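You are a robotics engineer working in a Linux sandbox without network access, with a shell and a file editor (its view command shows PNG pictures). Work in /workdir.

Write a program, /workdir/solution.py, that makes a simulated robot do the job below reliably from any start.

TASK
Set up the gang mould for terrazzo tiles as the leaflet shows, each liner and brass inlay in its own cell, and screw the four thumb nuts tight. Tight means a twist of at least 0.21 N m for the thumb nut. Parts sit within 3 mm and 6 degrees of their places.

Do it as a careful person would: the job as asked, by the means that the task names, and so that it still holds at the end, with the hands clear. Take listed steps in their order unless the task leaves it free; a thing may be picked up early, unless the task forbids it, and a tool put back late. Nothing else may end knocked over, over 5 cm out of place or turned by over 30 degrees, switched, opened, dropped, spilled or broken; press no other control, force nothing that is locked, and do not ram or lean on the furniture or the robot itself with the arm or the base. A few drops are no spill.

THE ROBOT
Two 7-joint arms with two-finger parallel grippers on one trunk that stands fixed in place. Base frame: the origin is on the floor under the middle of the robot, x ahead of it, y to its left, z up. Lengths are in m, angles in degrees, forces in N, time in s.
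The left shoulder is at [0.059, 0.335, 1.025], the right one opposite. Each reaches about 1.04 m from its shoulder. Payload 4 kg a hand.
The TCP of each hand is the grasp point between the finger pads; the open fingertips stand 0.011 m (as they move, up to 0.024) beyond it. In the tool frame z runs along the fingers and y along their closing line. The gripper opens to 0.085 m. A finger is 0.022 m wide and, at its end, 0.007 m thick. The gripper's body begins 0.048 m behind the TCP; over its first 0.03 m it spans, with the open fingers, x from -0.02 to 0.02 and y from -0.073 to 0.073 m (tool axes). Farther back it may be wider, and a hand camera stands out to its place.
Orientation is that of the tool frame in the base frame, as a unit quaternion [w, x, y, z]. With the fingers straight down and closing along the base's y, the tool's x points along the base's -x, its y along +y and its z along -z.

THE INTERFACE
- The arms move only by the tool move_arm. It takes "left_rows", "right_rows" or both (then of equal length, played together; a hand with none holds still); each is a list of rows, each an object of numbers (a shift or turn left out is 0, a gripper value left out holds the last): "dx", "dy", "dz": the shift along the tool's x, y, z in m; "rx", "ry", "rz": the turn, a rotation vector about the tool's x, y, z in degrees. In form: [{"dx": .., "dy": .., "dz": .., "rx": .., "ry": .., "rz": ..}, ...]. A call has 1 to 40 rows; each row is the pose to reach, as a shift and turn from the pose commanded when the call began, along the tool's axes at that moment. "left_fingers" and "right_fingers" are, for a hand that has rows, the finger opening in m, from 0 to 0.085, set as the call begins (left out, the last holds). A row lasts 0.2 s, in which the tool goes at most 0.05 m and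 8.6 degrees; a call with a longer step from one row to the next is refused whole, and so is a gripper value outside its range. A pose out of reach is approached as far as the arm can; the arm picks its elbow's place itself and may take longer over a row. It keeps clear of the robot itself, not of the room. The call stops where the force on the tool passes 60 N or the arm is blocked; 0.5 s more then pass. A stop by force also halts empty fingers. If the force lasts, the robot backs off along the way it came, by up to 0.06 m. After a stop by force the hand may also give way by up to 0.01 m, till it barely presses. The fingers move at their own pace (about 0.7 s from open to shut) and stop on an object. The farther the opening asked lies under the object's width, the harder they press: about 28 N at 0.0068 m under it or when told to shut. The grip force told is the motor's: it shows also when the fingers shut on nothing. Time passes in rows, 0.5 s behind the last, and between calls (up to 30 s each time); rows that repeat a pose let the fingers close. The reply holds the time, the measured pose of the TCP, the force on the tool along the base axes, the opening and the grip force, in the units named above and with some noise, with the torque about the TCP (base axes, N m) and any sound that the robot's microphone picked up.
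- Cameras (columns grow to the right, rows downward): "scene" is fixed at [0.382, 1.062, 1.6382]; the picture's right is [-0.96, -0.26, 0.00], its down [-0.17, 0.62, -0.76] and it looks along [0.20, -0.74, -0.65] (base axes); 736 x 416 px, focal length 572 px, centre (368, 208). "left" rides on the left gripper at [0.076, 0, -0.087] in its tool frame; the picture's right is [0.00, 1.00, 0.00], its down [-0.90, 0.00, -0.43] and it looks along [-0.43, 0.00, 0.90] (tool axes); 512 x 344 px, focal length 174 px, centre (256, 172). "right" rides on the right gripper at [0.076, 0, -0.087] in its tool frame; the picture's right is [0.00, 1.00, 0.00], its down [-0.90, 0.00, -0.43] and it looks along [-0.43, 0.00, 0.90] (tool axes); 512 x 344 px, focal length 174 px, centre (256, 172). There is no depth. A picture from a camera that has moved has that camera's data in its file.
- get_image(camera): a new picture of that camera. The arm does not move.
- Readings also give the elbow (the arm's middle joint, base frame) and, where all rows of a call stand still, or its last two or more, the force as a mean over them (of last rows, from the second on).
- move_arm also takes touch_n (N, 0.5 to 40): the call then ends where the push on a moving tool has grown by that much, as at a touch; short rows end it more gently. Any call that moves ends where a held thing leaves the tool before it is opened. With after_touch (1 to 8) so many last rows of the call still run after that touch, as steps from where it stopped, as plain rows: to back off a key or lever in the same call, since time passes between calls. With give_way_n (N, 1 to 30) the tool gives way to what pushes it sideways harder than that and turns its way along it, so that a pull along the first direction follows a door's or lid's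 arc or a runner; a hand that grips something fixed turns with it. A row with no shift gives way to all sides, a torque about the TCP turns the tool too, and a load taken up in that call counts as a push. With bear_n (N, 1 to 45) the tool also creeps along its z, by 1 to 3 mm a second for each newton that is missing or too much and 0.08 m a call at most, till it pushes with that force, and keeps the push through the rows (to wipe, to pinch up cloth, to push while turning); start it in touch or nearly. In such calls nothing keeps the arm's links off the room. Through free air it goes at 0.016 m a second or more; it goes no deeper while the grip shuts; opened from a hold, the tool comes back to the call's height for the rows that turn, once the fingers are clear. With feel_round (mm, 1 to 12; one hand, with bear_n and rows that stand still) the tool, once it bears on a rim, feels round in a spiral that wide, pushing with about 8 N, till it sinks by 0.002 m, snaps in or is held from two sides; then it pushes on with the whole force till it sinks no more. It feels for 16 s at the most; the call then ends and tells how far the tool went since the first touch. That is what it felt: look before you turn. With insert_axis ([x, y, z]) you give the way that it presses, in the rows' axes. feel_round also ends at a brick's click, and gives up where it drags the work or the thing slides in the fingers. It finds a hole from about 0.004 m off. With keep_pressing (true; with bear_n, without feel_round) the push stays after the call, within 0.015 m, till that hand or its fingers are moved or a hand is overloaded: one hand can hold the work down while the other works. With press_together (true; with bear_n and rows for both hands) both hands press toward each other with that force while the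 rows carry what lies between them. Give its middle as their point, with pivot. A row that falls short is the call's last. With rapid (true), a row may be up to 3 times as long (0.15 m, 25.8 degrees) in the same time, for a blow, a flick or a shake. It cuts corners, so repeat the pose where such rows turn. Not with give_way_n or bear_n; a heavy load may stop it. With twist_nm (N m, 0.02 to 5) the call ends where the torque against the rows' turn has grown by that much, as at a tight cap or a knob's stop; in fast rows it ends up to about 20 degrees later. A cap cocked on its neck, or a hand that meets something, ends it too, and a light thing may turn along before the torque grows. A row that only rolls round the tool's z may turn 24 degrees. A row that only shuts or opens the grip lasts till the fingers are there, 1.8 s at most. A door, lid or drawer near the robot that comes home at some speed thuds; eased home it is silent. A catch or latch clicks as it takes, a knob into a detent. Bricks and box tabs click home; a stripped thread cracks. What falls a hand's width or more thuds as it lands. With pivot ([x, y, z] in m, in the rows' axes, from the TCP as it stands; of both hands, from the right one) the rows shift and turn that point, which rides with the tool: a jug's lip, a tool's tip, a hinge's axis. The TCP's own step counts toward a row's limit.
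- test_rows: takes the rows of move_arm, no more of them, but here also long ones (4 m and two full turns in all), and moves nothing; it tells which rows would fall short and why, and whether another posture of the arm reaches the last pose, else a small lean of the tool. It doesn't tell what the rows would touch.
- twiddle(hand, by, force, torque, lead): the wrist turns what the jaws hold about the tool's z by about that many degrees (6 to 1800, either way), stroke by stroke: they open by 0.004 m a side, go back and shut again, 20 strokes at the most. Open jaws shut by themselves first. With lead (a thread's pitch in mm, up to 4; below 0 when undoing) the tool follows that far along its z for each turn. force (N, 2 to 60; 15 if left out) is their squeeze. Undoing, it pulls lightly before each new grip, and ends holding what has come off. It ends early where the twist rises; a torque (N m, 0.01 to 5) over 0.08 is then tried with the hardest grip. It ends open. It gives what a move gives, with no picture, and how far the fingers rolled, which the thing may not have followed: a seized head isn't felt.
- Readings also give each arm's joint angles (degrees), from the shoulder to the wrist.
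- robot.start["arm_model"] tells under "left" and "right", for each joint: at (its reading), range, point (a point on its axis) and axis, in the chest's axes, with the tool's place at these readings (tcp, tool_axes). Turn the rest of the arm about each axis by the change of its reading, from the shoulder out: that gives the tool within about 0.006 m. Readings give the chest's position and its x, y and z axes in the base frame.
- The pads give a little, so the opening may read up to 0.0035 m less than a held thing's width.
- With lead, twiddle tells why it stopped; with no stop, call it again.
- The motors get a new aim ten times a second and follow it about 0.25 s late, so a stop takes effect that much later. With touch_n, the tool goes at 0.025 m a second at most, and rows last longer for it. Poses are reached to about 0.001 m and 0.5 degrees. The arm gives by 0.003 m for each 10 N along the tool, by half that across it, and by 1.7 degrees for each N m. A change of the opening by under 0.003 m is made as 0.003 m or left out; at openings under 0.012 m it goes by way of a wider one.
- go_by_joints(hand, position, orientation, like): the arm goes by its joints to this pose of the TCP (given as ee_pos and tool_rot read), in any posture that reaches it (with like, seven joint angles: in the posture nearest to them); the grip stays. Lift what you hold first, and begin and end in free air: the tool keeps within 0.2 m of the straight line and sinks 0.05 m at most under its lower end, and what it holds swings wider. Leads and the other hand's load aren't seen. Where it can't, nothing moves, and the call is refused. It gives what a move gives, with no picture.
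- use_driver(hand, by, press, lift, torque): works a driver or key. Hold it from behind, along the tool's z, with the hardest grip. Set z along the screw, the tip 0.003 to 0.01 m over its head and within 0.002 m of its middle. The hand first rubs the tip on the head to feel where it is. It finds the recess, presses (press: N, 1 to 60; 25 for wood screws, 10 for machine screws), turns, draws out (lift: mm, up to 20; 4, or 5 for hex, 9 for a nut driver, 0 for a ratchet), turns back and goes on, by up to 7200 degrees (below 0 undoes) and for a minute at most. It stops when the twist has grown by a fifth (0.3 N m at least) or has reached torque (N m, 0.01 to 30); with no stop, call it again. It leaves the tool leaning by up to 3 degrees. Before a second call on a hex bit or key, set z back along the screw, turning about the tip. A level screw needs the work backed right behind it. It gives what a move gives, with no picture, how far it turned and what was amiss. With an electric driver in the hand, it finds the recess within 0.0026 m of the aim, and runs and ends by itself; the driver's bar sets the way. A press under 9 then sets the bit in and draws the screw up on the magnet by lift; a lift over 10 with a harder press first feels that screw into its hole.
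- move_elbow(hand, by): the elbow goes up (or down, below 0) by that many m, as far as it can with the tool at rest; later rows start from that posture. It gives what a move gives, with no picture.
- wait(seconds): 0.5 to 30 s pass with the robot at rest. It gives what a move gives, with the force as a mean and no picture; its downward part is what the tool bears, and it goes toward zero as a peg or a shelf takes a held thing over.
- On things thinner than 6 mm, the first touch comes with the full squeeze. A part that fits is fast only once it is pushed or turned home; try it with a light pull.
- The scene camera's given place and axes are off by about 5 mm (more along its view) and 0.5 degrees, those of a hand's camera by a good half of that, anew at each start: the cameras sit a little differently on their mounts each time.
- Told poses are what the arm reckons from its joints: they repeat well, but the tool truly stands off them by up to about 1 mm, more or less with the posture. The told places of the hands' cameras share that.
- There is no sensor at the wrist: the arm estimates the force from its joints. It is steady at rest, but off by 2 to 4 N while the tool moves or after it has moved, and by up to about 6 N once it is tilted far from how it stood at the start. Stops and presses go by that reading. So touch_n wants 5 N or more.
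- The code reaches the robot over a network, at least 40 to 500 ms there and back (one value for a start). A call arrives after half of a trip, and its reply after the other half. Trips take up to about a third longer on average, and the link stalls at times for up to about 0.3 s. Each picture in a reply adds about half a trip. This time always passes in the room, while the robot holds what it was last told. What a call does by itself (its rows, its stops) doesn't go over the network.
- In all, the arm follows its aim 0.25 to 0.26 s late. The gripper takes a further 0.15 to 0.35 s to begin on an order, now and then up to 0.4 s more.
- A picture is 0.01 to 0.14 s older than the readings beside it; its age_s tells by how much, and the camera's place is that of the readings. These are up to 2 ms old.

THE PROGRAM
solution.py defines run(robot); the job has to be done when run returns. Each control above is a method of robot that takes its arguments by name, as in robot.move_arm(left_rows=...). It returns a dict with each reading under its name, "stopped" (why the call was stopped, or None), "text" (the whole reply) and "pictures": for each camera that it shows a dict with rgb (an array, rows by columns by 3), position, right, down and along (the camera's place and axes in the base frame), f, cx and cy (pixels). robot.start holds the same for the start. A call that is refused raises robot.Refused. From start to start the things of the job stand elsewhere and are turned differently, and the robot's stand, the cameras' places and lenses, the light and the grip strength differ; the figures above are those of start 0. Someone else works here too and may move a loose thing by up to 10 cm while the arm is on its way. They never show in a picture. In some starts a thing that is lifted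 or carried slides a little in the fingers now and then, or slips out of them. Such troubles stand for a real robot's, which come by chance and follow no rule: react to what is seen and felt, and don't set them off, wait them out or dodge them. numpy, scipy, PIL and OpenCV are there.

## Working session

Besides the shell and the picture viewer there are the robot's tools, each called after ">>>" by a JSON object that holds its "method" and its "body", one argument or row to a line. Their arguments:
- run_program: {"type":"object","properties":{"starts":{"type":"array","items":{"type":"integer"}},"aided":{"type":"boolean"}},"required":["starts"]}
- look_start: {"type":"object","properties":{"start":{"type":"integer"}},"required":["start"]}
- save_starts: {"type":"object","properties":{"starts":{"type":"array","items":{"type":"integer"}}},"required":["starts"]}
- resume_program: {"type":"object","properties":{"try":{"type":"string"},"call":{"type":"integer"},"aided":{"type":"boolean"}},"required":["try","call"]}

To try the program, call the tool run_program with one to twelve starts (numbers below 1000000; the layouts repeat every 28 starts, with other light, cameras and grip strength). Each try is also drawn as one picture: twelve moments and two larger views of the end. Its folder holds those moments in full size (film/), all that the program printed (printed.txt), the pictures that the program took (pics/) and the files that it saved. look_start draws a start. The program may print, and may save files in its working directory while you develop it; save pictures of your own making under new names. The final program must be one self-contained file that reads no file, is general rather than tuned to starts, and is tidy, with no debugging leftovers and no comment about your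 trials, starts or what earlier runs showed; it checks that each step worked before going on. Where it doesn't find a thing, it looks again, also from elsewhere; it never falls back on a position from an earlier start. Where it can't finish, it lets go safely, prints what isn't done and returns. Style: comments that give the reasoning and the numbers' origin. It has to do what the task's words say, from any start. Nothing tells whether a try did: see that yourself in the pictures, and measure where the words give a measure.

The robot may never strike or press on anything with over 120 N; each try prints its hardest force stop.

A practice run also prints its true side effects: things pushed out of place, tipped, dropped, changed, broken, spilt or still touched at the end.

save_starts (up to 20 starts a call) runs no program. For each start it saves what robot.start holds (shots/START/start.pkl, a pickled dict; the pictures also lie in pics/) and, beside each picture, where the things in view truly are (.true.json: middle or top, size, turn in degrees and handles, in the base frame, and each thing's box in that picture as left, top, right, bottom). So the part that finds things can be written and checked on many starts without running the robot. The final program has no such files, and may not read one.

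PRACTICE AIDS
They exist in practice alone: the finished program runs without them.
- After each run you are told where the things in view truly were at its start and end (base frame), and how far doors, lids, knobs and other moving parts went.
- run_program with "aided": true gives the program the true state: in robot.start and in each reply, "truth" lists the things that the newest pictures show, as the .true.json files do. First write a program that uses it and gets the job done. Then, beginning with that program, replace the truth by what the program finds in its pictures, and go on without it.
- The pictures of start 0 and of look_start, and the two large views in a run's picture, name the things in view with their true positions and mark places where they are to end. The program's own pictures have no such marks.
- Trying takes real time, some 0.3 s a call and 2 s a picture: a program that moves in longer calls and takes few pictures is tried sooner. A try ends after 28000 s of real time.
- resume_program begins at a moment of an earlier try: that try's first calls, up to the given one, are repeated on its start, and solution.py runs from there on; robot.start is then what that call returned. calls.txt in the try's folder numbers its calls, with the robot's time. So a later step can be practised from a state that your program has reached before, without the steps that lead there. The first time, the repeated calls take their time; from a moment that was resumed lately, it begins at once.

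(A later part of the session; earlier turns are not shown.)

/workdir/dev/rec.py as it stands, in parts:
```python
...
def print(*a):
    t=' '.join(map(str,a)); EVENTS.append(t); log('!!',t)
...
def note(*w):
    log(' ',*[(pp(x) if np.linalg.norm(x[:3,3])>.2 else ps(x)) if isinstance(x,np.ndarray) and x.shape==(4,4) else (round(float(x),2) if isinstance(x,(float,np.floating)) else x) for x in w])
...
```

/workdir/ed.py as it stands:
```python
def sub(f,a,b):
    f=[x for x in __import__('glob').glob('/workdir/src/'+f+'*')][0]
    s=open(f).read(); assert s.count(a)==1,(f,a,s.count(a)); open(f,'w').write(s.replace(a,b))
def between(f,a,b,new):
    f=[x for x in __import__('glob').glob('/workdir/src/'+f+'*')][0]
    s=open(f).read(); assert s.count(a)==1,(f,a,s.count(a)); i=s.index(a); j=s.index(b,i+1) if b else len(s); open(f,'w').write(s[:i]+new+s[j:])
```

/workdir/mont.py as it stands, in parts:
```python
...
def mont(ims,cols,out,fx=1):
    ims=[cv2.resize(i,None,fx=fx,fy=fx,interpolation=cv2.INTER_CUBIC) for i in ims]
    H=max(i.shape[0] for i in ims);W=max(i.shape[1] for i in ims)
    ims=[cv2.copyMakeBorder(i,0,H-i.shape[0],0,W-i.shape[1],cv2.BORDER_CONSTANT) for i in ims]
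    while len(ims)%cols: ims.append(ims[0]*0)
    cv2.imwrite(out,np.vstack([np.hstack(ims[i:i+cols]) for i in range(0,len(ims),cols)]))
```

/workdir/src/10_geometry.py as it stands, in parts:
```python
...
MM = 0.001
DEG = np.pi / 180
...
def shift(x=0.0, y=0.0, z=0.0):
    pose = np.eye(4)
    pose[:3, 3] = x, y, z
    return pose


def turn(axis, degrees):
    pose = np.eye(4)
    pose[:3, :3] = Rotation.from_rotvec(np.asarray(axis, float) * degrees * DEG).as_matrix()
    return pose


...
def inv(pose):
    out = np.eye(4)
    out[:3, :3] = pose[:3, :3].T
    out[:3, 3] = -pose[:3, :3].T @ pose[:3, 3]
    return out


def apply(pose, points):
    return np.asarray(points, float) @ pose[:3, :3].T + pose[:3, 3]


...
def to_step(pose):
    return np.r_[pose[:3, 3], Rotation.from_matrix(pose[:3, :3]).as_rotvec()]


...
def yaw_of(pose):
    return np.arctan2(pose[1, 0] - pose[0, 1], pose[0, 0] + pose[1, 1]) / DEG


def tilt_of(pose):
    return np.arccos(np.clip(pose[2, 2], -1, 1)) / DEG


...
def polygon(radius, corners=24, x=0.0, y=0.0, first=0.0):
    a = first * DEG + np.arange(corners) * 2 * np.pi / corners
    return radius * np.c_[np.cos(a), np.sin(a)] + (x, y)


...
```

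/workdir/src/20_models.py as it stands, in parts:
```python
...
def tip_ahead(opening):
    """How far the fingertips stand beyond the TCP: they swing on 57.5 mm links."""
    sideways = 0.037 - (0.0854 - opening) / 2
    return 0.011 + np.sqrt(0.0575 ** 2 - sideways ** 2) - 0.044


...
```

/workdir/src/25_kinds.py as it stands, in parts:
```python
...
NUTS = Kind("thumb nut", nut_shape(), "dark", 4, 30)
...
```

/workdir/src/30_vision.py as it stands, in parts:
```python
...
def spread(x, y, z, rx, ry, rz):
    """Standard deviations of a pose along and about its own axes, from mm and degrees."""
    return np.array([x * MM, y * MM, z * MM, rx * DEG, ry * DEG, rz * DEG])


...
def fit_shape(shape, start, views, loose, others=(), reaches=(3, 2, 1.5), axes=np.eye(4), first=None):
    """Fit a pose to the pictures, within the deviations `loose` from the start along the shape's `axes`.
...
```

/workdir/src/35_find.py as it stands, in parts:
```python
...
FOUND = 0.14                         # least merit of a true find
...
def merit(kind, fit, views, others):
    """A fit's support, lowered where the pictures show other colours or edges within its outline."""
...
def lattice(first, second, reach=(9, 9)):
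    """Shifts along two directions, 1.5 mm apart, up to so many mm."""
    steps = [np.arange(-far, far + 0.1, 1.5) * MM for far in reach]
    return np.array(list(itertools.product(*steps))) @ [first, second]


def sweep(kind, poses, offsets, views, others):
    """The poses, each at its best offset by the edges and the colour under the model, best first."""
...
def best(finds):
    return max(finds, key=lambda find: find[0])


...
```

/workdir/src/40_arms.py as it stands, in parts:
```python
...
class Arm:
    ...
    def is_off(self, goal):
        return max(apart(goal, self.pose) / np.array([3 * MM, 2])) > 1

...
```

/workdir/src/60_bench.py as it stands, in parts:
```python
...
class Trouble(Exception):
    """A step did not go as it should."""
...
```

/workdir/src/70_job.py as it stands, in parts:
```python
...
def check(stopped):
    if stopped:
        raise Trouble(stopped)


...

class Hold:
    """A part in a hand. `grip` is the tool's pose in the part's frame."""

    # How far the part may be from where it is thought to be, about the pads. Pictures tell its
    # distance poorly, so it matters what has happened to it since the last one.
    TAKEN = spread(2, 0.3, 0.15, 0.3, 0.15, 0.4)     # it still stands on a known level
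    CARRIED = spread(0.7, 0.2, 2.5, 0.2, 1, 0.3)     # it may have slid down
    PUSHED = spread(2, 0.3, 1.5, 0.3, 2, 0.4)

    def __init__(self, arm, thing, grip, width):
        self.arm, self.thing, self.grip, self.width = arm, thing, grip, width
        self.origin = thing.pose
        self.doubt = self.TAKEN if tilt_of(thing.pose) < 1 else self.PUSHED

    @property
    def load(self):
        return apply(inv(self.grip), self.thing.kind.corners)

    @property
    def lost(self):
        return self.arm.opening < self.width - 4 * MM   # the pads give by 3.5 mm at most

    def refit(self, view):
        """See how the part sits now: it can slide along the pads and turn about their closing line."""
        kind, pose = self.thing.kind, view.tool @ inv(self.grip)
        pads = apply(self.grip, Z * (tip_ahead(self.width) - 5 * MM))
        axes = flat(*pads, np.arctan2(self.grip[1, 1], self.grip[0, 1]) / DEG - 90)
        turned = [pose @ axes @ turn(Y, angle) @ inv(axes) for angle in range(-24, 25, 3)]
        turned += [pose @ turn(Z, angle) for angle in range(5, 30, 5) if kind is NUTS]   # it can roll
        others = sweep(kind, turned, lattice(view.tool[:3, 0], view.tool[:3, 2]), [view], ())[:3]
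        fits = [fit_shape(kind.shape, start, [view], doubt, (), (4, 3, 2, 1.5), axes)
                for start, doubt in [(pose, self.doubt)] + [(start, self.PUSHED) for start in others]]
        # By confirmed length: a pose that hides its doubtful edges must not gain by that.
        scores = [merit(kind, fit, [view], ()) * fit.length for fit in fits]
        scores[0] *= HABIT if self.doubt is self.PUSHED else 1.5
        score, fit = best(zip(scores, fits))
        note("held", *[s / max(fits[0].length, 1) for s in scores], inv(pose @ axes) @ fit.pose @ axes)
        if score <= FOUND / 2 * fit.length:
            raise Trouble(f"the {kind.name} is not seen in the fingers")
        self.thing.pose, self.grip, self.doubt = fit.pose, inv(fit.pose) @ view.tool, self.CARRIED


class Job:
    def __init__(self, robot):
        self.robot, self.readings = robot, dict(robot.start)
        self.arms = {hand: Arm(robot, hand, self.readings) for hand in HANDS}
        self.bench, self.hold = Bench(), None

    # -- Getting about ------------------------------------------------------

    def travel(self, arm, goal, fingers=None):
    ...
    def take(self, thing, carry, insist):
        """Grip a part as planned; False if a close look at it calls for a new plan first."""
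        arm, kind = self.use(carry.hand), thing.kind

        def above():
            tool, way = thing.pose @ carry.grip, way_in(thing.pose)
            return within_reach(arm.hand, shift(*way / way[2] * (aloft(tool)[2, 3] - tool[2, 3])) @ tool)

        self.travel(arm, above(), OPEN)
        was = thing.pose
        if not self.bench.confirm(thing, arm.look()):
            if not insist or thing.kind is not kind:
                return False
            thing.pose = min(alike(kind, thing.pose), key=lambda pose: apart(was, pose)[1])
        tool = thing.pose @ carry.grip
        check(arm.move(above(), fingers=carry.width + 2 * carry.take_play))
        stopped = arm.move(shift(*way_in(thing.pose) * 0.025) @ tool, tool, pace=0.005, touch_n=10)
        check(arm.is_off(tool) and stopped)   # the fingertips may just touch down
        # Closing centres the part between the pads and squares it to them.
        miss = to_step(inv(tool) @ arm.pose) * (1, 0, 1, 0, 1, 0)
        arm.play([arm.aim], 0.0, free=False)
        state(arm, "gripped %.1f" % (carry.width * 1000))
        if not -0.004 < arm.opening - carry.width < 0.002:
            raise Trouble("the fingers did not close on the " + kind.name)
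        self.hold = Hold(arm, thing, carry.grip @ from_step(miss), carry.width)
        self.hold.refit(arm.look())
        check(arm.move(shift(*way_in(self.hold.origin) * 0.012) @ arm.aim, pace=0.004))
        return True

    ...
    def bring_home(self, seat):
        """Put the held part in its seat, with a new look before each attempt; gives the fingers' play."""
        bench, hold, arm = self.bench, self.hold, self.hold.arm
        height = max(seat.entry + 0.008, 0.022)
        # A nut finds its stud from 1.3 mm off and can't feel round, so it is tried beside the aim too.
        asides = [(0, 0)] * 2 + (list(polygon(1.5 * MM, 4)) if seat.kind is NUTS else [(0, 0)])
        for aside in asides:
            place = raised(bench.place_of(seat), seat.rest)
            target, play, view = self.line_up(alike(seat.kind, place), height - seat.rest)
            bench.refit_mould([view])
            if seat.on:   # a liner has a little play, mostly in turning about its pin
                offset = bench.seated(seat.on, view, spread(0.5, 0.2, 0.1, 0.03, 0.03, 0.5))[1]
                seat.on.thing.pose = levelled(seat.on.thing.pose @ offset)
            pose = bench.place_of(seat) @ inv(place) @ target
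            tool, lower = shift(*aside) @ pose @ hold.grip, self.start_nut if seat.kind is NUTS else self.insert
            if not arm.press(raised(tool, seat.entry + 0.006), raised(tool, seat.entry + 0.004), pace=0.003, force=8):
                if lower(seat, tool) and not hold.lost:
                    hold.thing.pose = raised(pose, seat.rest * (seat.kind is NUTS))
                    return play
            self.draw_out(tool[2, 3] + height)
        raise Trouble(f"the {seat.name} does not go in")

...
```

```bash
cd /workdir && cat ed.py mk.sh dev/rec.py dev/full.py off.py t61.py && ls runs dev
```

```text
def sub(f,a,b):
    f=[x for x in __import__('glob').glob('/workdir/src/'+f+'*')][0]
    s=open(f).read(); assert s.count(a)==1,(f,a,s.count(a)); open(f,'w').write(s.replace(a,b))
def between(f,a,b,new):
    f=[x for x in __import__('glob').glob('/workdir/src/'+f+'*')][0]
    s=open(f).read(); assert s.count(a)==1,(f,a,s.count(a)); i=s.index(a); j=s.index(b,i+1) if b else len(s); open(f,'w').write(s[:i]+new+s[j:])
cd /workdir; cat src/*.py dev/rec.py "$@" > solution.py; python3 -c "import ast;ast.parse(open('solution.py').read())"


import pickle, time, os, sys, builtins
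EVENTS=[]
def print(*a):
    t=' '.join(map(str,a)); EVENTS.append(t); log('!!',t)
def log(*a):
    with open('trace.txt','a') as f: builtins.print(*a,file=f)
def summary(job):
    builtins.print('seats',sum(bool(s.thing) for s in job.bench.seats),'tight',sum(s.tight for s in job.bench.seats),'calls',job.robot.n,'cpu',round(time.process_time()))
    for e in EVENTS[-12:]: builtins.print(e[:150])
class Spy:
    """counts calls, logs pictures"""
    def __init__(s,robot): s.r=robot; s.start=robot.start; s.Refused=robot.Refused; s.n=0; s.last=None
    def __getattr__(s,k):
        f=getattr(s.r,k)
        def g(**kw):
            s.n+=1
            try: s.last=f(**kw)
            except s.Refused as e: print('REFUSED',k,e); raise
            with open('replies.txt','a') as h: builtins.print('#',s.n,k,{a:(b if not a.endswith('rows') else (len(b),[round(x*(1000 if i<3 else 1),1) for i,x in enumerate(b[-1].values())])) for a,b in kw.items()},'\n',s.last.get('text'),file=h)
            return s.last
        return g
_look=Arm.look
TAG=['']; JOB=[]
def look(self,tag=None):
    pic=self.robot.get_image(camera=self.hand)
    picture=pic["pictures"][self.hand]
    small={k:v for k,v in picture.items() if k!='rgb'}; small['png']=cv2.imencode('.png',np.ascontiguousarray(picture['rgb']))[1]
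    with open('log.pkl','ab') as f: pickle.dump(dict(things=[(t.kind.name,t.pose) for t in JOB[0].bench.things] if JOB else [],tag=tag or TAG[0],held=(JOB[0].hold.thing.kind.name,JOB[0].hold.grip,JOB[0].hold.doubt is not Hold.PUSHED) if JOB and JOB[0].hold else None,cam=self.hand,pic=small,mount=self.lens.mount.copy(),wood=self.lens.wood,opening=self.opening,truth=pic.get('truth'),t=self.readings['time_s'],J=self.joints,aim=self.aim,n=getattr(self.robot,'n',0)),f)
    log('  [look',self.hand[0],self.robot.n,']')
    return View(picture, self.lens, self.opening)
Arm.look=look
np.set_printoptions(suppress=True,linewidth=200)
def pp(T): return f"[{T[0,3]*1000:.1f} {T[1,3]*1000:.1f} {T[2,3]*1000:.1f}] yaw {yaw_of(T):.1f} tilt {tilt_of(T):.1f}"
def ps(T):
    s=to_step(T); return str(np.round(np.r_[s[:3]*1000,s[3:]/DEG],2))
def state(a,tag=''):
    e=to_step(a.pose@inv(a.aim)); log(tag,a.hand[0],np.round(a.pose[:3,3]*1000,1),'e',np.round((a.pose[:3,3]-a.aim[:3,3])*1000,1),np.round(e[3:]/DEG,2),'F',np.round(a.force,1),'Tq',a.readings[a.hand+'_ft_torque'],'w',round(a.opening*1000,1),a.readings[a.hand+'_gripper_force'],'t',a.readings['time_s'],(a.readings['stopped'] or '')[:70].replace('stopped in row','').replace('the force on the tool changed by as much as was','TOUCH'),[v for k,v in a.readings.items() if 'sound' in k or 'hear' in k] or '')
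def note(*w):
    log(' ',*[(pp(x) if np.linalg.norm(x[:3,3])>.2 else ps(x)) if isinstance(x,np.ndarray) and x.shape==(4,4) else (round(float(x),2) if isinstance(x,(float,np.floating)) else x) for x in w])
ALLK={k.name:k for k in [BASE,SIDES,STRAPS,DIVIDERS,NUTS,TRAY,LINER_TRAY,RACK,CRADLE,*LINERS.values(),*INLAYS.values()]}
def dump(job,name):
    b=job.bench
    d=dict(things=[(t.kind.name,t.pose) for t in b.things],seats=[b.things.index(s.thing) if s.thing else None for s in b.seats],
           arms={h:(a.aim,a.doubt,a.lens.mount,a.lens.wood) for h,a in job.arms.items()},readings={k:v for k,v in job.readings.items() if k not in('pictures','truth')},n=job.robot.n,nuts=[(s.turned,s.tight) for s in b.seats])
    pickle.dump(d,open(f'ck_{name}.pkl','wb')); log('== checkpoint',name,'call',job.robot.n,'t',job.readings['time_s'],'cpu',round(time.process_time()))
def restore(job,f):
    d=pickle.load(open(f,'rb')); b=job.bench
    b.things=[Thing(ALLK[n],p) for n,p in d['things']]
    for s,i in zip(b.seats,d['seats']): s.thing=None if i is None else b.things[i]
    for t in [b.base]+[s.thing for s in b.seats if s.thing]: t.pose=levelled(t.pose)
    for h,a in job.arms.items(): a.aim,a.doubt,a.lens.mount,a.lens.wood=d['arms'][h]
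    job.readings.update(d['readings']); job.robot.n=d['n']
    for s,n in zip(b.seats,d.get('nuts',[])): s.turned,s.tight=n
def devjob(robot,f=None):
    r=Spy(robot); st=r.start
    if f: r.start=dict(pickle.load(open(f,'rb'))['readings'])
    job=Job(r); JOB.append(job)
    if f: restore(job,f)
    return job
def autock(robot,pat='*'):
    import glob
    def d(f):
        r=pickle.load(open(f,'rb'))['readings']; s=robot.start
        return sum(np.abs(np.array(r[k])-s[k]).sum() for k in ('left_joint angles','right_joint angles'))+abs(r['time_s']-s['time_s'])*.02
    f=min(glob.glob(f'/workdir/runs/{pat}/ck_*.pkl'),key=d); log('resuming',f,d(f)); builtins.print('resuming',f,round(d(f),2)); return f
def run(robot):
    job=devjob(robot)
    try: job.work()
    except Trouble as e: print('GIVE UP',e)
    except Exception:
        import traceback; traceback.print_exc(file=sys.stdout)
    job.finish()
    summary(job)
import pickle,glob,sys
def lib(files=None):
    g={}
    for f in sorted(glob.glob('/workdir/src/*.py')):
        exec(compile(open(f).read(),f,'exec'),g)
    return g
globals().update(lib())
from mont import mont
def toolpose(st,h):
    q=st[h+'_tool_rot']; T=shift(*st[h+'_ee_pos']); T[:3,:3]=Rotation.from_quat([q[1],q[2],q[3],q[0]]).as_matrix(); return T
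def oldview(l,mount=np.eye(4)):
    h=l['cam']; return View(l['pic'],mount,toolpose(l['state'],h),l['state'][h+'_gripper_width'])
def draw(view,things,fx=3,others=(),crop=None,hand=False,pad=15):
    im=cv2.resize(np.ascontiguousarray(view.rgb[...,::-1]),None,fx=fx,fy=fx,interpolation=cv2.INTER_CUBIC)
    allp=[]
    for i,(sh,po) in enumerate(things):
        s=view.edges_of(sh,po,[t for j,t in enumerate(things) if j!=i]+list(others))
        if not len(s): continue
        px=view.project(apply(po,s[:,:3])); allp.append(px)
        for u in (px+.5)*fx-.5: cv2.circle(im,(int(round(u[0]*16)),int(round(u[1]*16))),8 if fx<4 else 14,(255,0,255),-1,cv2.LINE_AA,4)
    if hand:
        for so in hand_shape(view.opening).in_view:
            px=view.project(apply(view.tool,so.corners)); hull=cv2.convexHull(np.clip((px+.5)*fx-.5,-5e3,5e3).astype(np.int32))
            cv2.polylines(im,[hull],True,(0,255,0),1)
    if crop and allp:
        a=np.vstack(allp); lo=np.maximum(a.min(0)-pad,0)*fx; hi=(a.max(0)+pad)*fx
        im=im[int(lo[1]):int(hi[1]),int(lo[0]):int(hi[0])]
    return im
def pp(T): 
    return f"[{T[0,3]*1000:.2f} {T[1,3]*1000:.2f} {T[2,3]*1000:.2f}] yaw {yaw_of(T):.2f} tilt {tilt_of(T):.2f}"
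def ps(T):
    s=to_step(T); return str(np.round(np.r_[s[:3]*1000,s[3:]/DEG],2))
def dimfit(make,d0,poses,viewsets,loose,others=(),mountfree=False,mount=np.eye(4),iters=(4,3,2,2,2),sig=2.0):
    """make(dims)->Shape with constant sample count is not guaranteed, so use per-iteration numeric derivative via nearest sample index"""
    from scipy.optimize import least_squares
    names=list(d0); d=np.array([d0[k] for k in names],float); dinit=d.copy(); poses=list(poses); exp=list(poses)
    for reach in iters:
        sh=make(dict(zip(names,d))); D=[]
        for k in range(len(d)):
            for e in (1e-3,-1e-3):
                dd=d.copy(); dd[k]+=e; s2=make(dict(zip(names,dd)))
                if len(s2.samples)==len(sh.samples): break
            D.append((s2.samples[:,:3]-sh.samples[:,:3])/e)
        D=np.stack(D,-1)
        sh.samples=np.c_[sh.samples,np.arange(len(sh.samples))]
        n=len(d)+6*len(poses)+6; A=np.zeros((n,n)); b=np.zeros(n); tot=0;L=0;sq=0
        for i,(po,views) in enumerate(zip(poses,viewsets)):
            sl=slice(len(d)+6*i,len(d)+6*i+6); A[sl,sl]+=np.diag(loose**-2.); b[sl]-=to_step(inv(exp[i])@po)/loose**2
            for v in views:
                s=v.edges_of(sh,po,others)
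                if not len(s): continue
                m=Matches(v,s,po,reach); pts,miss,w=m.errors(po,reach*0.35); g=m.gradient(pts)
                J=np.zeros((len(s),n)); J[:,:len(d)]=np.einsum('ni,nik->nk',g@po[:3,:3],D[s[:,14].astype(int)])
                J[:,sl]=lever(pts,g,po)
                if mountfree: J[:,-6:]=-lever(pts,g,v.camera)
                A+=J.T@(J*w[:,None]); b-=J.T@(miss*w); tot+=w.sum(); L+=m.length.sum(); sq+=(w*miss**2).sum()
        pm=spread(3,3,3,.4,.4,.4)**-2.; A[-6:,-6:]+=np.diag(pm)
        if mountfree: b[-6:]-=pm*to_step(mount)
        A[:len(d),:len(d)]+=np.eye(len(d))/sig**2; b[:len(d)]-=(d-dinit)/sig**2
        x=np.linalg.solve(A,b); d+=x[:len(d)]
        for i in range(len(poses)): poses[i]=poses[i]@from_step(x[len(d)+6*i:len(d)+6*i+6])
        if mountfree:
            mount=mount@from_step(x[-6:])
            for vs in viewsets:
                for v in vs: v.lens.mount=mount
    sd=np.sqrt(np.diag(np.linalg.inv(A)))[:len(d)]
    print(' '.join(f'{k}={v:.2f}({s:.2f})' for k,v,s in zip(names,d,sd)),'| support %.2f rms %.2f'%(tot/L,np.sqrt(sq/tot)))
    return dict(zip(names,d)),poses,mount
def logview(l,lens=None):
    if lens is None: lens=Lens(); lens.mount=l['mount']; lens.wood=l.get('wood')
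    v=View(l['pic'],lens,l['opening']); v.tag=l['tag']; v.cam=l['cam']; return v
def loadlog(n): return pickle.load(open(glob.glob(f'/workdir/runs/{n:03d}_*/log.pkl')[0],'rb'))

SURV={int(f.split('start')[1].split('/')[0]):f for f in sorted(glob.glob('/workdir/runs/00[89]_*/log.pkl'))}
def surv(s): return pickle.load(open(SURV[s],'rb'))

def survviews(s):
    le={h:Lens() for h in HANDS}; V=[logview(l,le[l['cam']]) for l in surv(s)]
    for h in HANDS: le[h].learn_wood([v for v in V if v.cam==h and v.tag=='survey'])
    for h in HANDS: W=[v for v in V if v.cam==h and v.tag=="survey"]; fit_mount(W)
    return V

def readlog(path):
    L=[]
    with open(path,'rb') as f:
        while True:
            try: l=pickle.load(f)
            except EOFError: return L
            if isinstance(l,list): return l
            if 'pic' in l: l['pic']['rgb']=cv2.imdecode(l['pic']['png'],1)
            L.append(l)
np.set_printoptions(suppress=True,linewidth=200)
SURV.pop(8); SURV.pop(24)
for f in sorted(glob.glob('/workdir/runs/0[1-9]*_start*/log.pkl')+glob.glob('/workdir/runs/[1-9]*_start*/log.pkl')):
    s=int(f.split('start')[1].split('/')[0])
    if 'resume' not in f and s not in SURV: SURV[s]=f
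def surv(s): return [l for l in readlog(SURV[s])[:16] if l['tag'] in ('survey','cal')]
ALLK={k.name:k for k in [BASE,SIDES,STRAPS,DIVIDERS,NUTS,TRAY,LINER_TRAY,RACK,CRADLE,*LINERS.values(),*INLAYS.values()]}
def rlog(n): return readlog(glob.glob(f'/workdir/runs/{n}*/log.pkl')[0])
def world(l,boards=False): return [(ALLK[n].shape,p) for n,p in l['things'] if boards or ALLK[n].colour!='wood']
def loadck(f):
    d=pickle.load(open(f,'rb')); b=Bench()
    b.things=[Thing(ALLK[n],p) for n,p in d['things']]
    for s,i in zip(b.seats,d['seats']): s.thing=None if i is None else b.things[i]
    return b
from off import *
from t43 import tr
# sequential replay of held fits
def refit(v,kind,grip,width,doubt,K,mode,REACH):
    pose=v.tool@inv(grip)
    pads=apply(grip,Z*(tip_ahead(width)-5*MM))
    axes=flat(*pads,np.arctan2(grip[1,1],grip[0,1])/DEG-90)
    fr=pose@axes
    far=np.floor(doubt*4/(1.5*MM))*1.5
    tl=int(doubt[4]/DEG*4/3)*3
    turned=[fr@turn(Y,a)@inv(axes) for a in range(-tl,tl+1,3)]
    turned+=[pose@turn(Z,a) for a in range(5,30,5) if kind is NUTS]
    firsts=sweep(kind,turned,lattice(fr[:3,0],fr[:3,2],far[[0,2]]),[v],())[:2]
    fits=[fit_shape(kind.shape,pose if kind is not NUTS else pose@turn(Z,yaw_of(inv(pose)@f)),[v],doubt,(),REACH,axes,f) for f in [pose]+firsts]
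    sc=[]
    for f in fits:
        st=to_step(inv(fr)@f.pose@axes)[[0,2,4]]/doubt[[0,2,4]]
        m=merit(kind,f,[v],()) if mode=='m' else f.support
        sc.append(m*f.length*np.exp(-(st**2).sum()/K))
    return fits[int(np.argmax(sc))]
S=spread
V={'none':None,
 'a':(S(2,.3,.15,.3,.15,.4),S(.7,.2,2.5,.2,1,.3),S(2,.3,1.5,.3,2,.4),50,'m',(3,2,1.5)),
 'b':(S(2,.3,.15,.3,.15,.4),S(.7,.2,2.5,.2,1,.3),S(2,.3,1.5,.3,2,.4),15,'m',(3,2,1.5)),
 'c':(S(2,.3,.15,.3,.15,.4),S(.7,.2,2.5,.2,1,.3),S(2,.3,1.5,.3,2,.4),15,'s',(3,2,1.5)),
 'd':(S(2,.3,.15,.3,.15,.4),S(.4,.2,2.5,.2,.7,.3),S(1,.3,1.5,.3,2,.4),15,'s',(2,1.5)),
 }
out=[]
for d in sys.argv[2:]:
    L=readlog('runs/'+d+'/log.pkl'); G={}
    for i,l in enumerate(L):
        if not l.get('held'): continue
        name,grip,sure=l['held']; k=ALLK[name]; v=logview(l)
        first=not L[i-1].get('held')
        st=2 if not sure else 0 if first and d>'029' else 1
        if first: lean=not sure or (tr(L[i-1],name,apply(v.tool@inv(grip),k.middle)) or {'tilt':0})['tilt']>1
        if lean: continue
        for key,p in V.items():
            if first: G[key]=grip
            if p: G[key]=inv(refit(v,k,G[key],l['opening'],p[st],*p[3:]).pose)@v.tool
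        t=tr(l,name,apply(v.tool@inv(G['none']),k.middle))
        if t:
            E={}
            for key in V:
                po=v.tool@inv(G[key]); e=(apply(po,k.middle)-t['centre'])*1000; y=v.tool[:3,1]
                E[key]=(e@np.cross(y,Z),e[2],tilt_of(po)-t['tilt'])
            out.append((d,l['n'],name,st,E))
pickle.dump(out,open(sys.argv[1],'wb'))
dev:
e1.py
e10.py
e11.py
e12.py
e13.py
e14.py
e2.py
e3.py
e4.py
e5.py
e6.py
e7.py
e8.py
e9.py
explib.py
full.py
rec.py

runs:
002_start1
004_start0
005_start0
006_start0
007_start0
008_start0
008_start1
008_start2
008_start3
009_start11
009_start13
009_start14
009_start19
009_start22
009_start24
009_start7
009_start8
010_start24
010_start8
011_start0
012_start0
013_start0
014_start0
015_start0
016_start0
017_start0
018_start0
019_start0
020_start0
020_start7
021_start0
021_start7
022_start7
023_start0
023_start1
023_start2
023_start3
023_start7
023_start8
024_start8
025_start2
026_start2
027_start2
028_start2
029_start11
029_start13
029_start2
029_start3
029_start7
029_start8
```

View /workdir/start0/pics/000_scene.png

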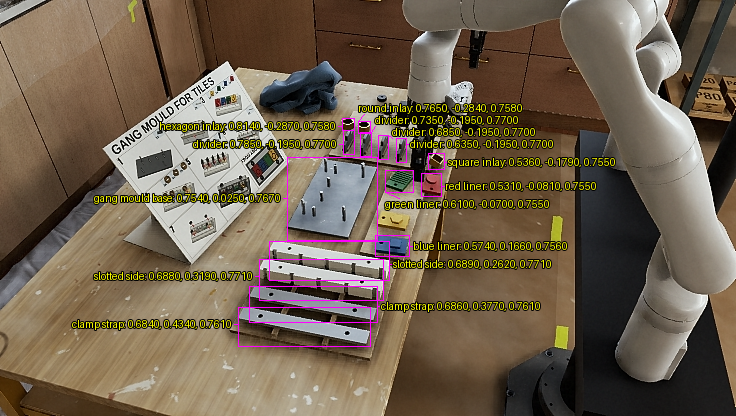

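```bash
cd /workdir && ls shots | head -40 | tr '\n' ' '; ls shots/3 shots/3/pics; cat mont.py; ls v | head -50 | tr '\n' ' '
```

```text
0 1 10 11 12 13 14 15 16 17 18 19 2 20 21 22 23 24 25 26 27 3 4 5 6 7 8 9 shots/3:
pics
start.pkl

shots/3/pics:
000_left.json
000_left.png
000_left.true.json
000_right.json
000_right.png
000_right.true.json
000_scene.json
000_scene.png
000_scene.true.json
import pickle,cv2,numpy as np,sys
def mont(ims,cols,out,fx=1):
    ims=[cv2.resize(i,None,fx=fx,fy=fx,interpolation=cv2.INTER_CUBIC) for i in ims]
    H=max(i.shape[0] for i in ims);W=max(i.shape[1] for i in ims)
    ims=[cv2.copyMakeBorder(i,0,H-i.shape[0],0,W-i.shape[1],cv2.BORDER_CONSTANT) for i in ims]
    while len(ims)%cols: ims.append(ims[0]*0)
    cv2.imwrite(out,np.vstack([np.hstack(ims[i:i+cols]) for i in range(0,len(ims),cols)]))
a.png g0.png g1.png g2.png g3.png 
```

```bash
cd /workdir && python3 -c "
import cv2,json
from mont import mont
ims=[cv2.imread(f'shots/{s}/pics/000_scene.png') for s in range(0,28,2)]
mont(ims[:12],3,'v/a.png',0.85)
print(open('shots/3/pics/000_scene.true.json').read()[:600])
"
```

```text
{"time_s": 0.0, "things": [{"name": "gang mould base", "centre": [0.74, -0.057, 0.767], "size": [0.28, 0.15, 0.055], "yaw": -92.0, "tilt": 0, "foot_top_z": [0.74, 0.795], "box": [308, 164, 380, 256]}, {"name": "slotted side", "centre": [0.685, 0.164, 0.771], "size": [0.256, 0.03, 0.028], "yaw": 0.0, "tilt": 0, "foot_top_z": [0.757, 0.785], "box": [300, 267, 412, 294]}, {"name": "clamp strap", "centre": [0.685, 0.336, 0.761], "size": [0.256, 0.03, 0.008], "yaw": 0.0, "tilt": 0, "foot_top_z": [0.757, 0.765], "box": [285, 343, 408, 372]}, {"name": "slotted side", "centre": [0.685, 0.221, 0.771], 
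```

View /workdir/v/a.png

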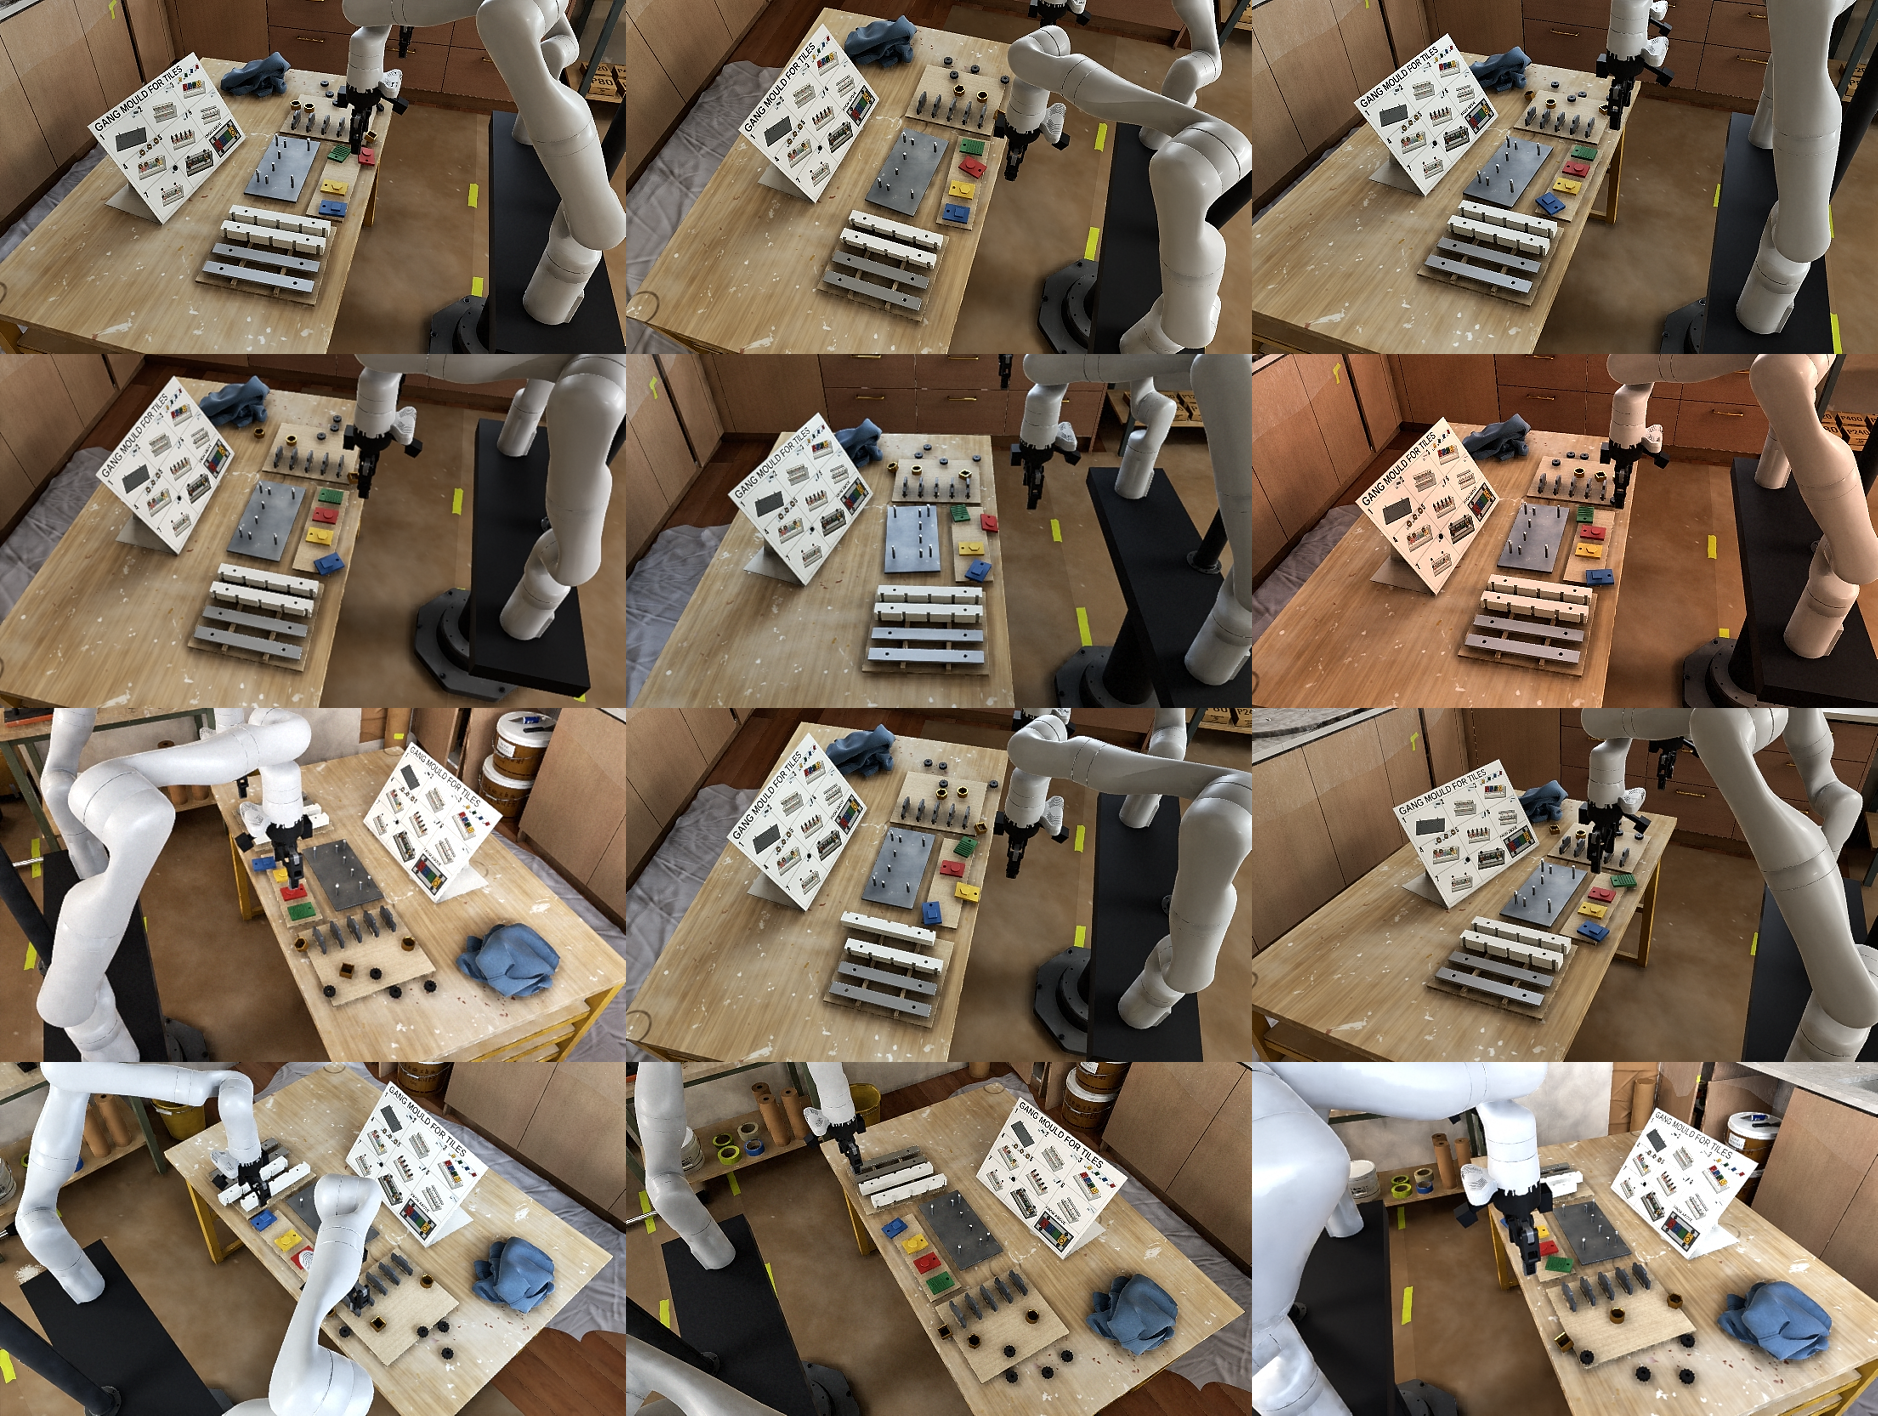

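```bash
cd /workdir && cp -r src src_029b && cat > p1.py <<'EOF'
from ed import *
between('70','class Hold:','class Job:','''class Hold:
    """A part in a hand. `grip` is the tool's pose in the part's frame."""

    # How far the part may be from where it is thought to be, about the pads: level along them,
    # across them and upward. Pictures tell its distance poorly, so what has happened to it matters.
    TAKEN = spread(2, 0.3, 0.15, 0.3, 0.15, 0.4)     # it still stands on a known level
    CARRIED = spread(0.4, 0.2, 2.5, 0.2, 0.7, 0.3)   # it may have slid down
    PUSHED = spread(1.3, 0.3, 1.5, 0.3, 2, 0.4)

    def __init__(self, arm, thing, grip, width):
        self.arm, self.thing, self.grip, self.width = arm, thing, grip, width
        self.origin = thing.pose
        self.doubt = self.TAKEN if tilt_of(thing.pose) < 1 else self.PUSHED

    @property
    def load(self):
        return apply(inv(self.grip), self.thing.kind.corners)

    @property
    def lost(self):
        return self.arm.opening < self.width - 4 * MM   # the pads give by 3.5 mm at most

    def refit(self, view):
        """See how the part sits now: it can slide along the pads and turn about their closing line."""
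        kind, pose, doubt = self.thing.kind, view.tool @ inv(self.grip), self.doubt
        pads = view.tool @ shift(z=tip_ahead(self.width) - 5 * MM)
        pads = pads @ turn(Y, np.arctan2(pads[2, 0], pads[2, 2]) / DEG)
        axes, most = inv(pose) @ pads, 4 * doubt
        tilts = int(most[4] / DEG / 3)
        turned = [pads @ turn(Y, 3 * step) @ inv(axes) for step in range(-tilts, tilts + 1)]
        turned += [pose @ turn(Z, angle) for angle in range(5, 30, 5) if kind is NUTS]   # it can roll
        offsets = lattice(pads[:3, 0], pads[:3, 2], most[[0, 2]] / MM // 1.5 * 1.5)
        finds = []
        for first in [pose] + sweep(kind, turned, offsets, [view], ())[:2]:
            start = pose @ turn(Z, yaw_of(inv(pose) @ first) * (kind is NUTS))
            fit = fit_shape(kind.shape, start, [view], doubt, (), (2, 1.5), axes, first)
            surprise = ((to_step(inv(pads) @ fit.pose @ axes) / doubt)[::2] ** 2).sum()
            # By confirmed length: a pose that hides its doubtful edges must not gain by that.
            finds.append((fit.support * fit.length * np.exp(-surprise / 15), fit))
        fit = best(finds)[1]
        note("held", *[s / max(fit.length, 1) for s, _ in finds], merit(kind, fit, [view], ()), inv(pads) @ fit.pose @ axes)
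        if merit(kind, fit, [view], ()) < FOUND / 3:
            raise Trouble(f"the {kind.name} is not seen in the fingers")
        self.thing.pose, self.grip, self.doubt = fit.pose, inv(fit.pose) @ view.tool, self.CARRIED


''')
sub('70','''        check(arm.is_off(tool) and stopped)   # the fingertips may just touch down
''','''        if arm.is_off(tool):   # the fingertips may just touch down
            raise Trouble(stopped or "the hand did not get to the " + kind.name)
''')
sub('70','''(list(polygon(1.5 * MM, 4)) if seat.kind is NUTS else [(0, 0)])''','''list(polygon(1.5 * MM, 4)) * (seat.kind is NUTS)''')
EOF
python3 p1.py && grep -h "held" runs/029_*/trace.txt | awk '{print $2}' | sort -n | head -20 | tr '\n' ' '; cat t25.py t36.py t53.py t43.py
```

```text
-18.3 -1.5 -0.6 -0.4 -0.1 0.0 0.09 0.1 0.14 0.15 0.15 0.15 0.16 0.16 0.17 0.18 0.19 0.19 0.2 0.2 from off import *
from truth import truth
import time
KN={'gang mould base':BASE,'slotted side':SIDES,'clamp strap':STRAPS,'divider':DIVIDERS,'thumb nut':NUTS,**{k.name:k for k in LINERS.values()},**{k.name:k for k in INLAYS.values()}}
G=Bench.find.__globals__; _id=G['identify']; ALL=[]
def ident(k,*a):
    r=_id(k,*a); ALL.append((k,*r)); return r
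G['identify']=ident
for s in map(int,sys.argv[1:]):
    V=[v for v in survviews(s) if v.tag=='survey']; b=Bench(); sc={}; t0=time.time(); ALL.clear()
    G['note']=lambda *a:sc.setdefault(a[1],[]).append(round(a[2],2)) if a[0]=='found' else None
    b.find_all(V); GROUPS=LARGE+SMALL
    bad=[]
    for t in truth(s%28):
        C=b.all_of(KN[t['name']])
        if not C: continue
        c=min(C,key=lambda c:np.linalg.norm(c.middle-t['centre'])); d=np.linalg.norm(c.middle-t['centre'])*1e3
        if d>3.3 or abs(tilt_of(c.pose)-t['tilt'])>4: bad.append((t['name'],float(round(d,1)),round(tilt_of(c.pose)),t['tilt']))
    false={}
    for k,m,p in ALL:
        if all(np.linalg.norm(t.pose[:3,3]-p[:3,3])>.005 for t in b.all_of(k)): false[k.name]=max(false.get(k.name,0),m)
    pickle.dump([(t.kind.name,t.pose) for t in b.things],open(f'found_{s}.pkl','wb'))
    print(s,len(b.things),[k.name for G_ in GROUPS for k in b.missing(G_)],bad,round(time.time()-t0),'\n   ',' '.join(f"{k[:3]} {min(v)*100:.0f}/{false.get(k,0)*100:.0f}" for k,v in sorted(sc.items())),flush=True)
from off import *
import time
for s in map(int,sys.argv[1:]):
    b=Bench(); b.things=[Thing(ALLK[n],p) for n,p in pickle.load(open(f'found_{s}.pkl','rb'))]; t0=time.time()
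    g=working_place(b.base.pose,b.room(b.base)); out=[pp(g)[:22]+' %.0f'%yaw_of(g)]; b.move_mould(g)
    for seat in b.seats:
        txt=seat.name[:3]
        for leg in range(4):
            targets=alike(seat.kind,raised(b.place_of(seat),seat.rest))
            plans=[(*plan_carry(t,targets,seat.entry+.005,b.room(t),b.base.pose),t) for t in b.loose(seat.kind)]
            c,direct,cost,t=min(plans,key=lambda p:p[2])
            if not c: txt+=' NONE!!!'; t.pose=b.place_of(seat); seat.thing=t; break
            txt+=f" {c.hand[0]}{twist_and_lean(c.grip)[1][1]:.0f}/{cost:.0f}"
            if direct:
                h=max(seat.entry+.008,.022)
                if not plan_landing(seat.kind,c.hand,aloft(t.pose@c.grip),c.grip,c.width,targets,h-seat.rest,b.room(t)): txt+=' NOLAND!!!'
            t.pose=c.target
            if direct: seat.thing=t; t.pose=raised(t.pose,-seat.rest); break
        if seat.kind is NUTS:
            p=plan_strokes(b.place_of(seat),b.room(t)); txt+=f" S{p[0][0]}{twist_and_lean(p[1])[1][1]:.0f}x{p[2]}" if p else ' NOSTROKE!!!'
        out.append(txt)
    print(s,' | '.join(out),round(time.time()-t0),flush=True)
import glob,sys,numpy as np,collections
np.set_printoptions(suppress=True,linewidth=200,precision=2)
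D=collections.defaultdict(list)
for d in sorted(sum([glob.glob(f'runs/{r}_*') for r in sys.argv[1].split(',')],[])):
    for line in open(d+'/trace.txt'):
        if line.startswith('  [look'): n=line.split()[2]
        if line.startswith('  seated'):
            h,v=line.split('['); w=h.split(); v=[float(x) for x in v.strip(' ]\n').split()]
            k=[x for x in ('side','liner','inlay','divider','strap','nut') if x in h][0]
            D[k].append((float(w[-3]),float(w[-2]),float(w[-1]),*v,d[5:]+':'+n))
for k,R in D.items():
    A=np.array([r[:-1] for r in R]); print(k,len(A),'merit',np.percentile(A[:,0],[0,10,50]),'sup',np.percentile(A[:,1],[0,10,50]),'len',np.percentile(A[:,2],[0,10,50]),'max|off|',np.abs(A[:,3:]).max(0))
    print('    ',[(r[-1],r[0],r[1]) for r in sorted(R)[:4]])
from off import *
# held looks: prior and posterior error against truth
KN={'strap':'clamp strap'}
def tr(l,name,mid):
    C=[t for t in l['truth'] or [] if t['name'].startswith(KN.get(name,name))]
    if not C: return None
    t=min(C,key=lambda t:np.linalg.norm(np.array(t['centre'])-mid))
    return t if np.linalg.norm(np.array(t['centre'])-mid)<.04 else None
if __name__=='__main__':
  for d in sorted(glob.glob(f'runs/{sys.argv[1]}_*')):
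    L=readlog(d+'/log.pkl')
    for i,l in enumerate(L[:-1]):
        if not l.get('held'): continue
        name,grip,sure=l['held']; k=ALLK[name]; v=logview(l); pose=v.tool@inv(grip); mid=apply(pose,k.middle)
        t=tr(l,name,mid)
        if t is None: print(d[9:],l['n'],name,'no truth'); continue
        e=(np.array(t['centre'])-mid)*1000; el=v.tool[:3,:3].T@e
        if np.abs(el).max()>2.2 or abs(t['tilt']-tilt_of(pose))>2.5 or len(sys.argv)>2: print(d[9:],l['n'],name,'sure' if sure else '',el.round(1),'tilt model %.1f true %.1f'%(tilt_of(pose),t['tilt']),'lean %.0f'%twist_and_lean(grip)[1][1],'w %.1f'%(l['opening']*1000))
```

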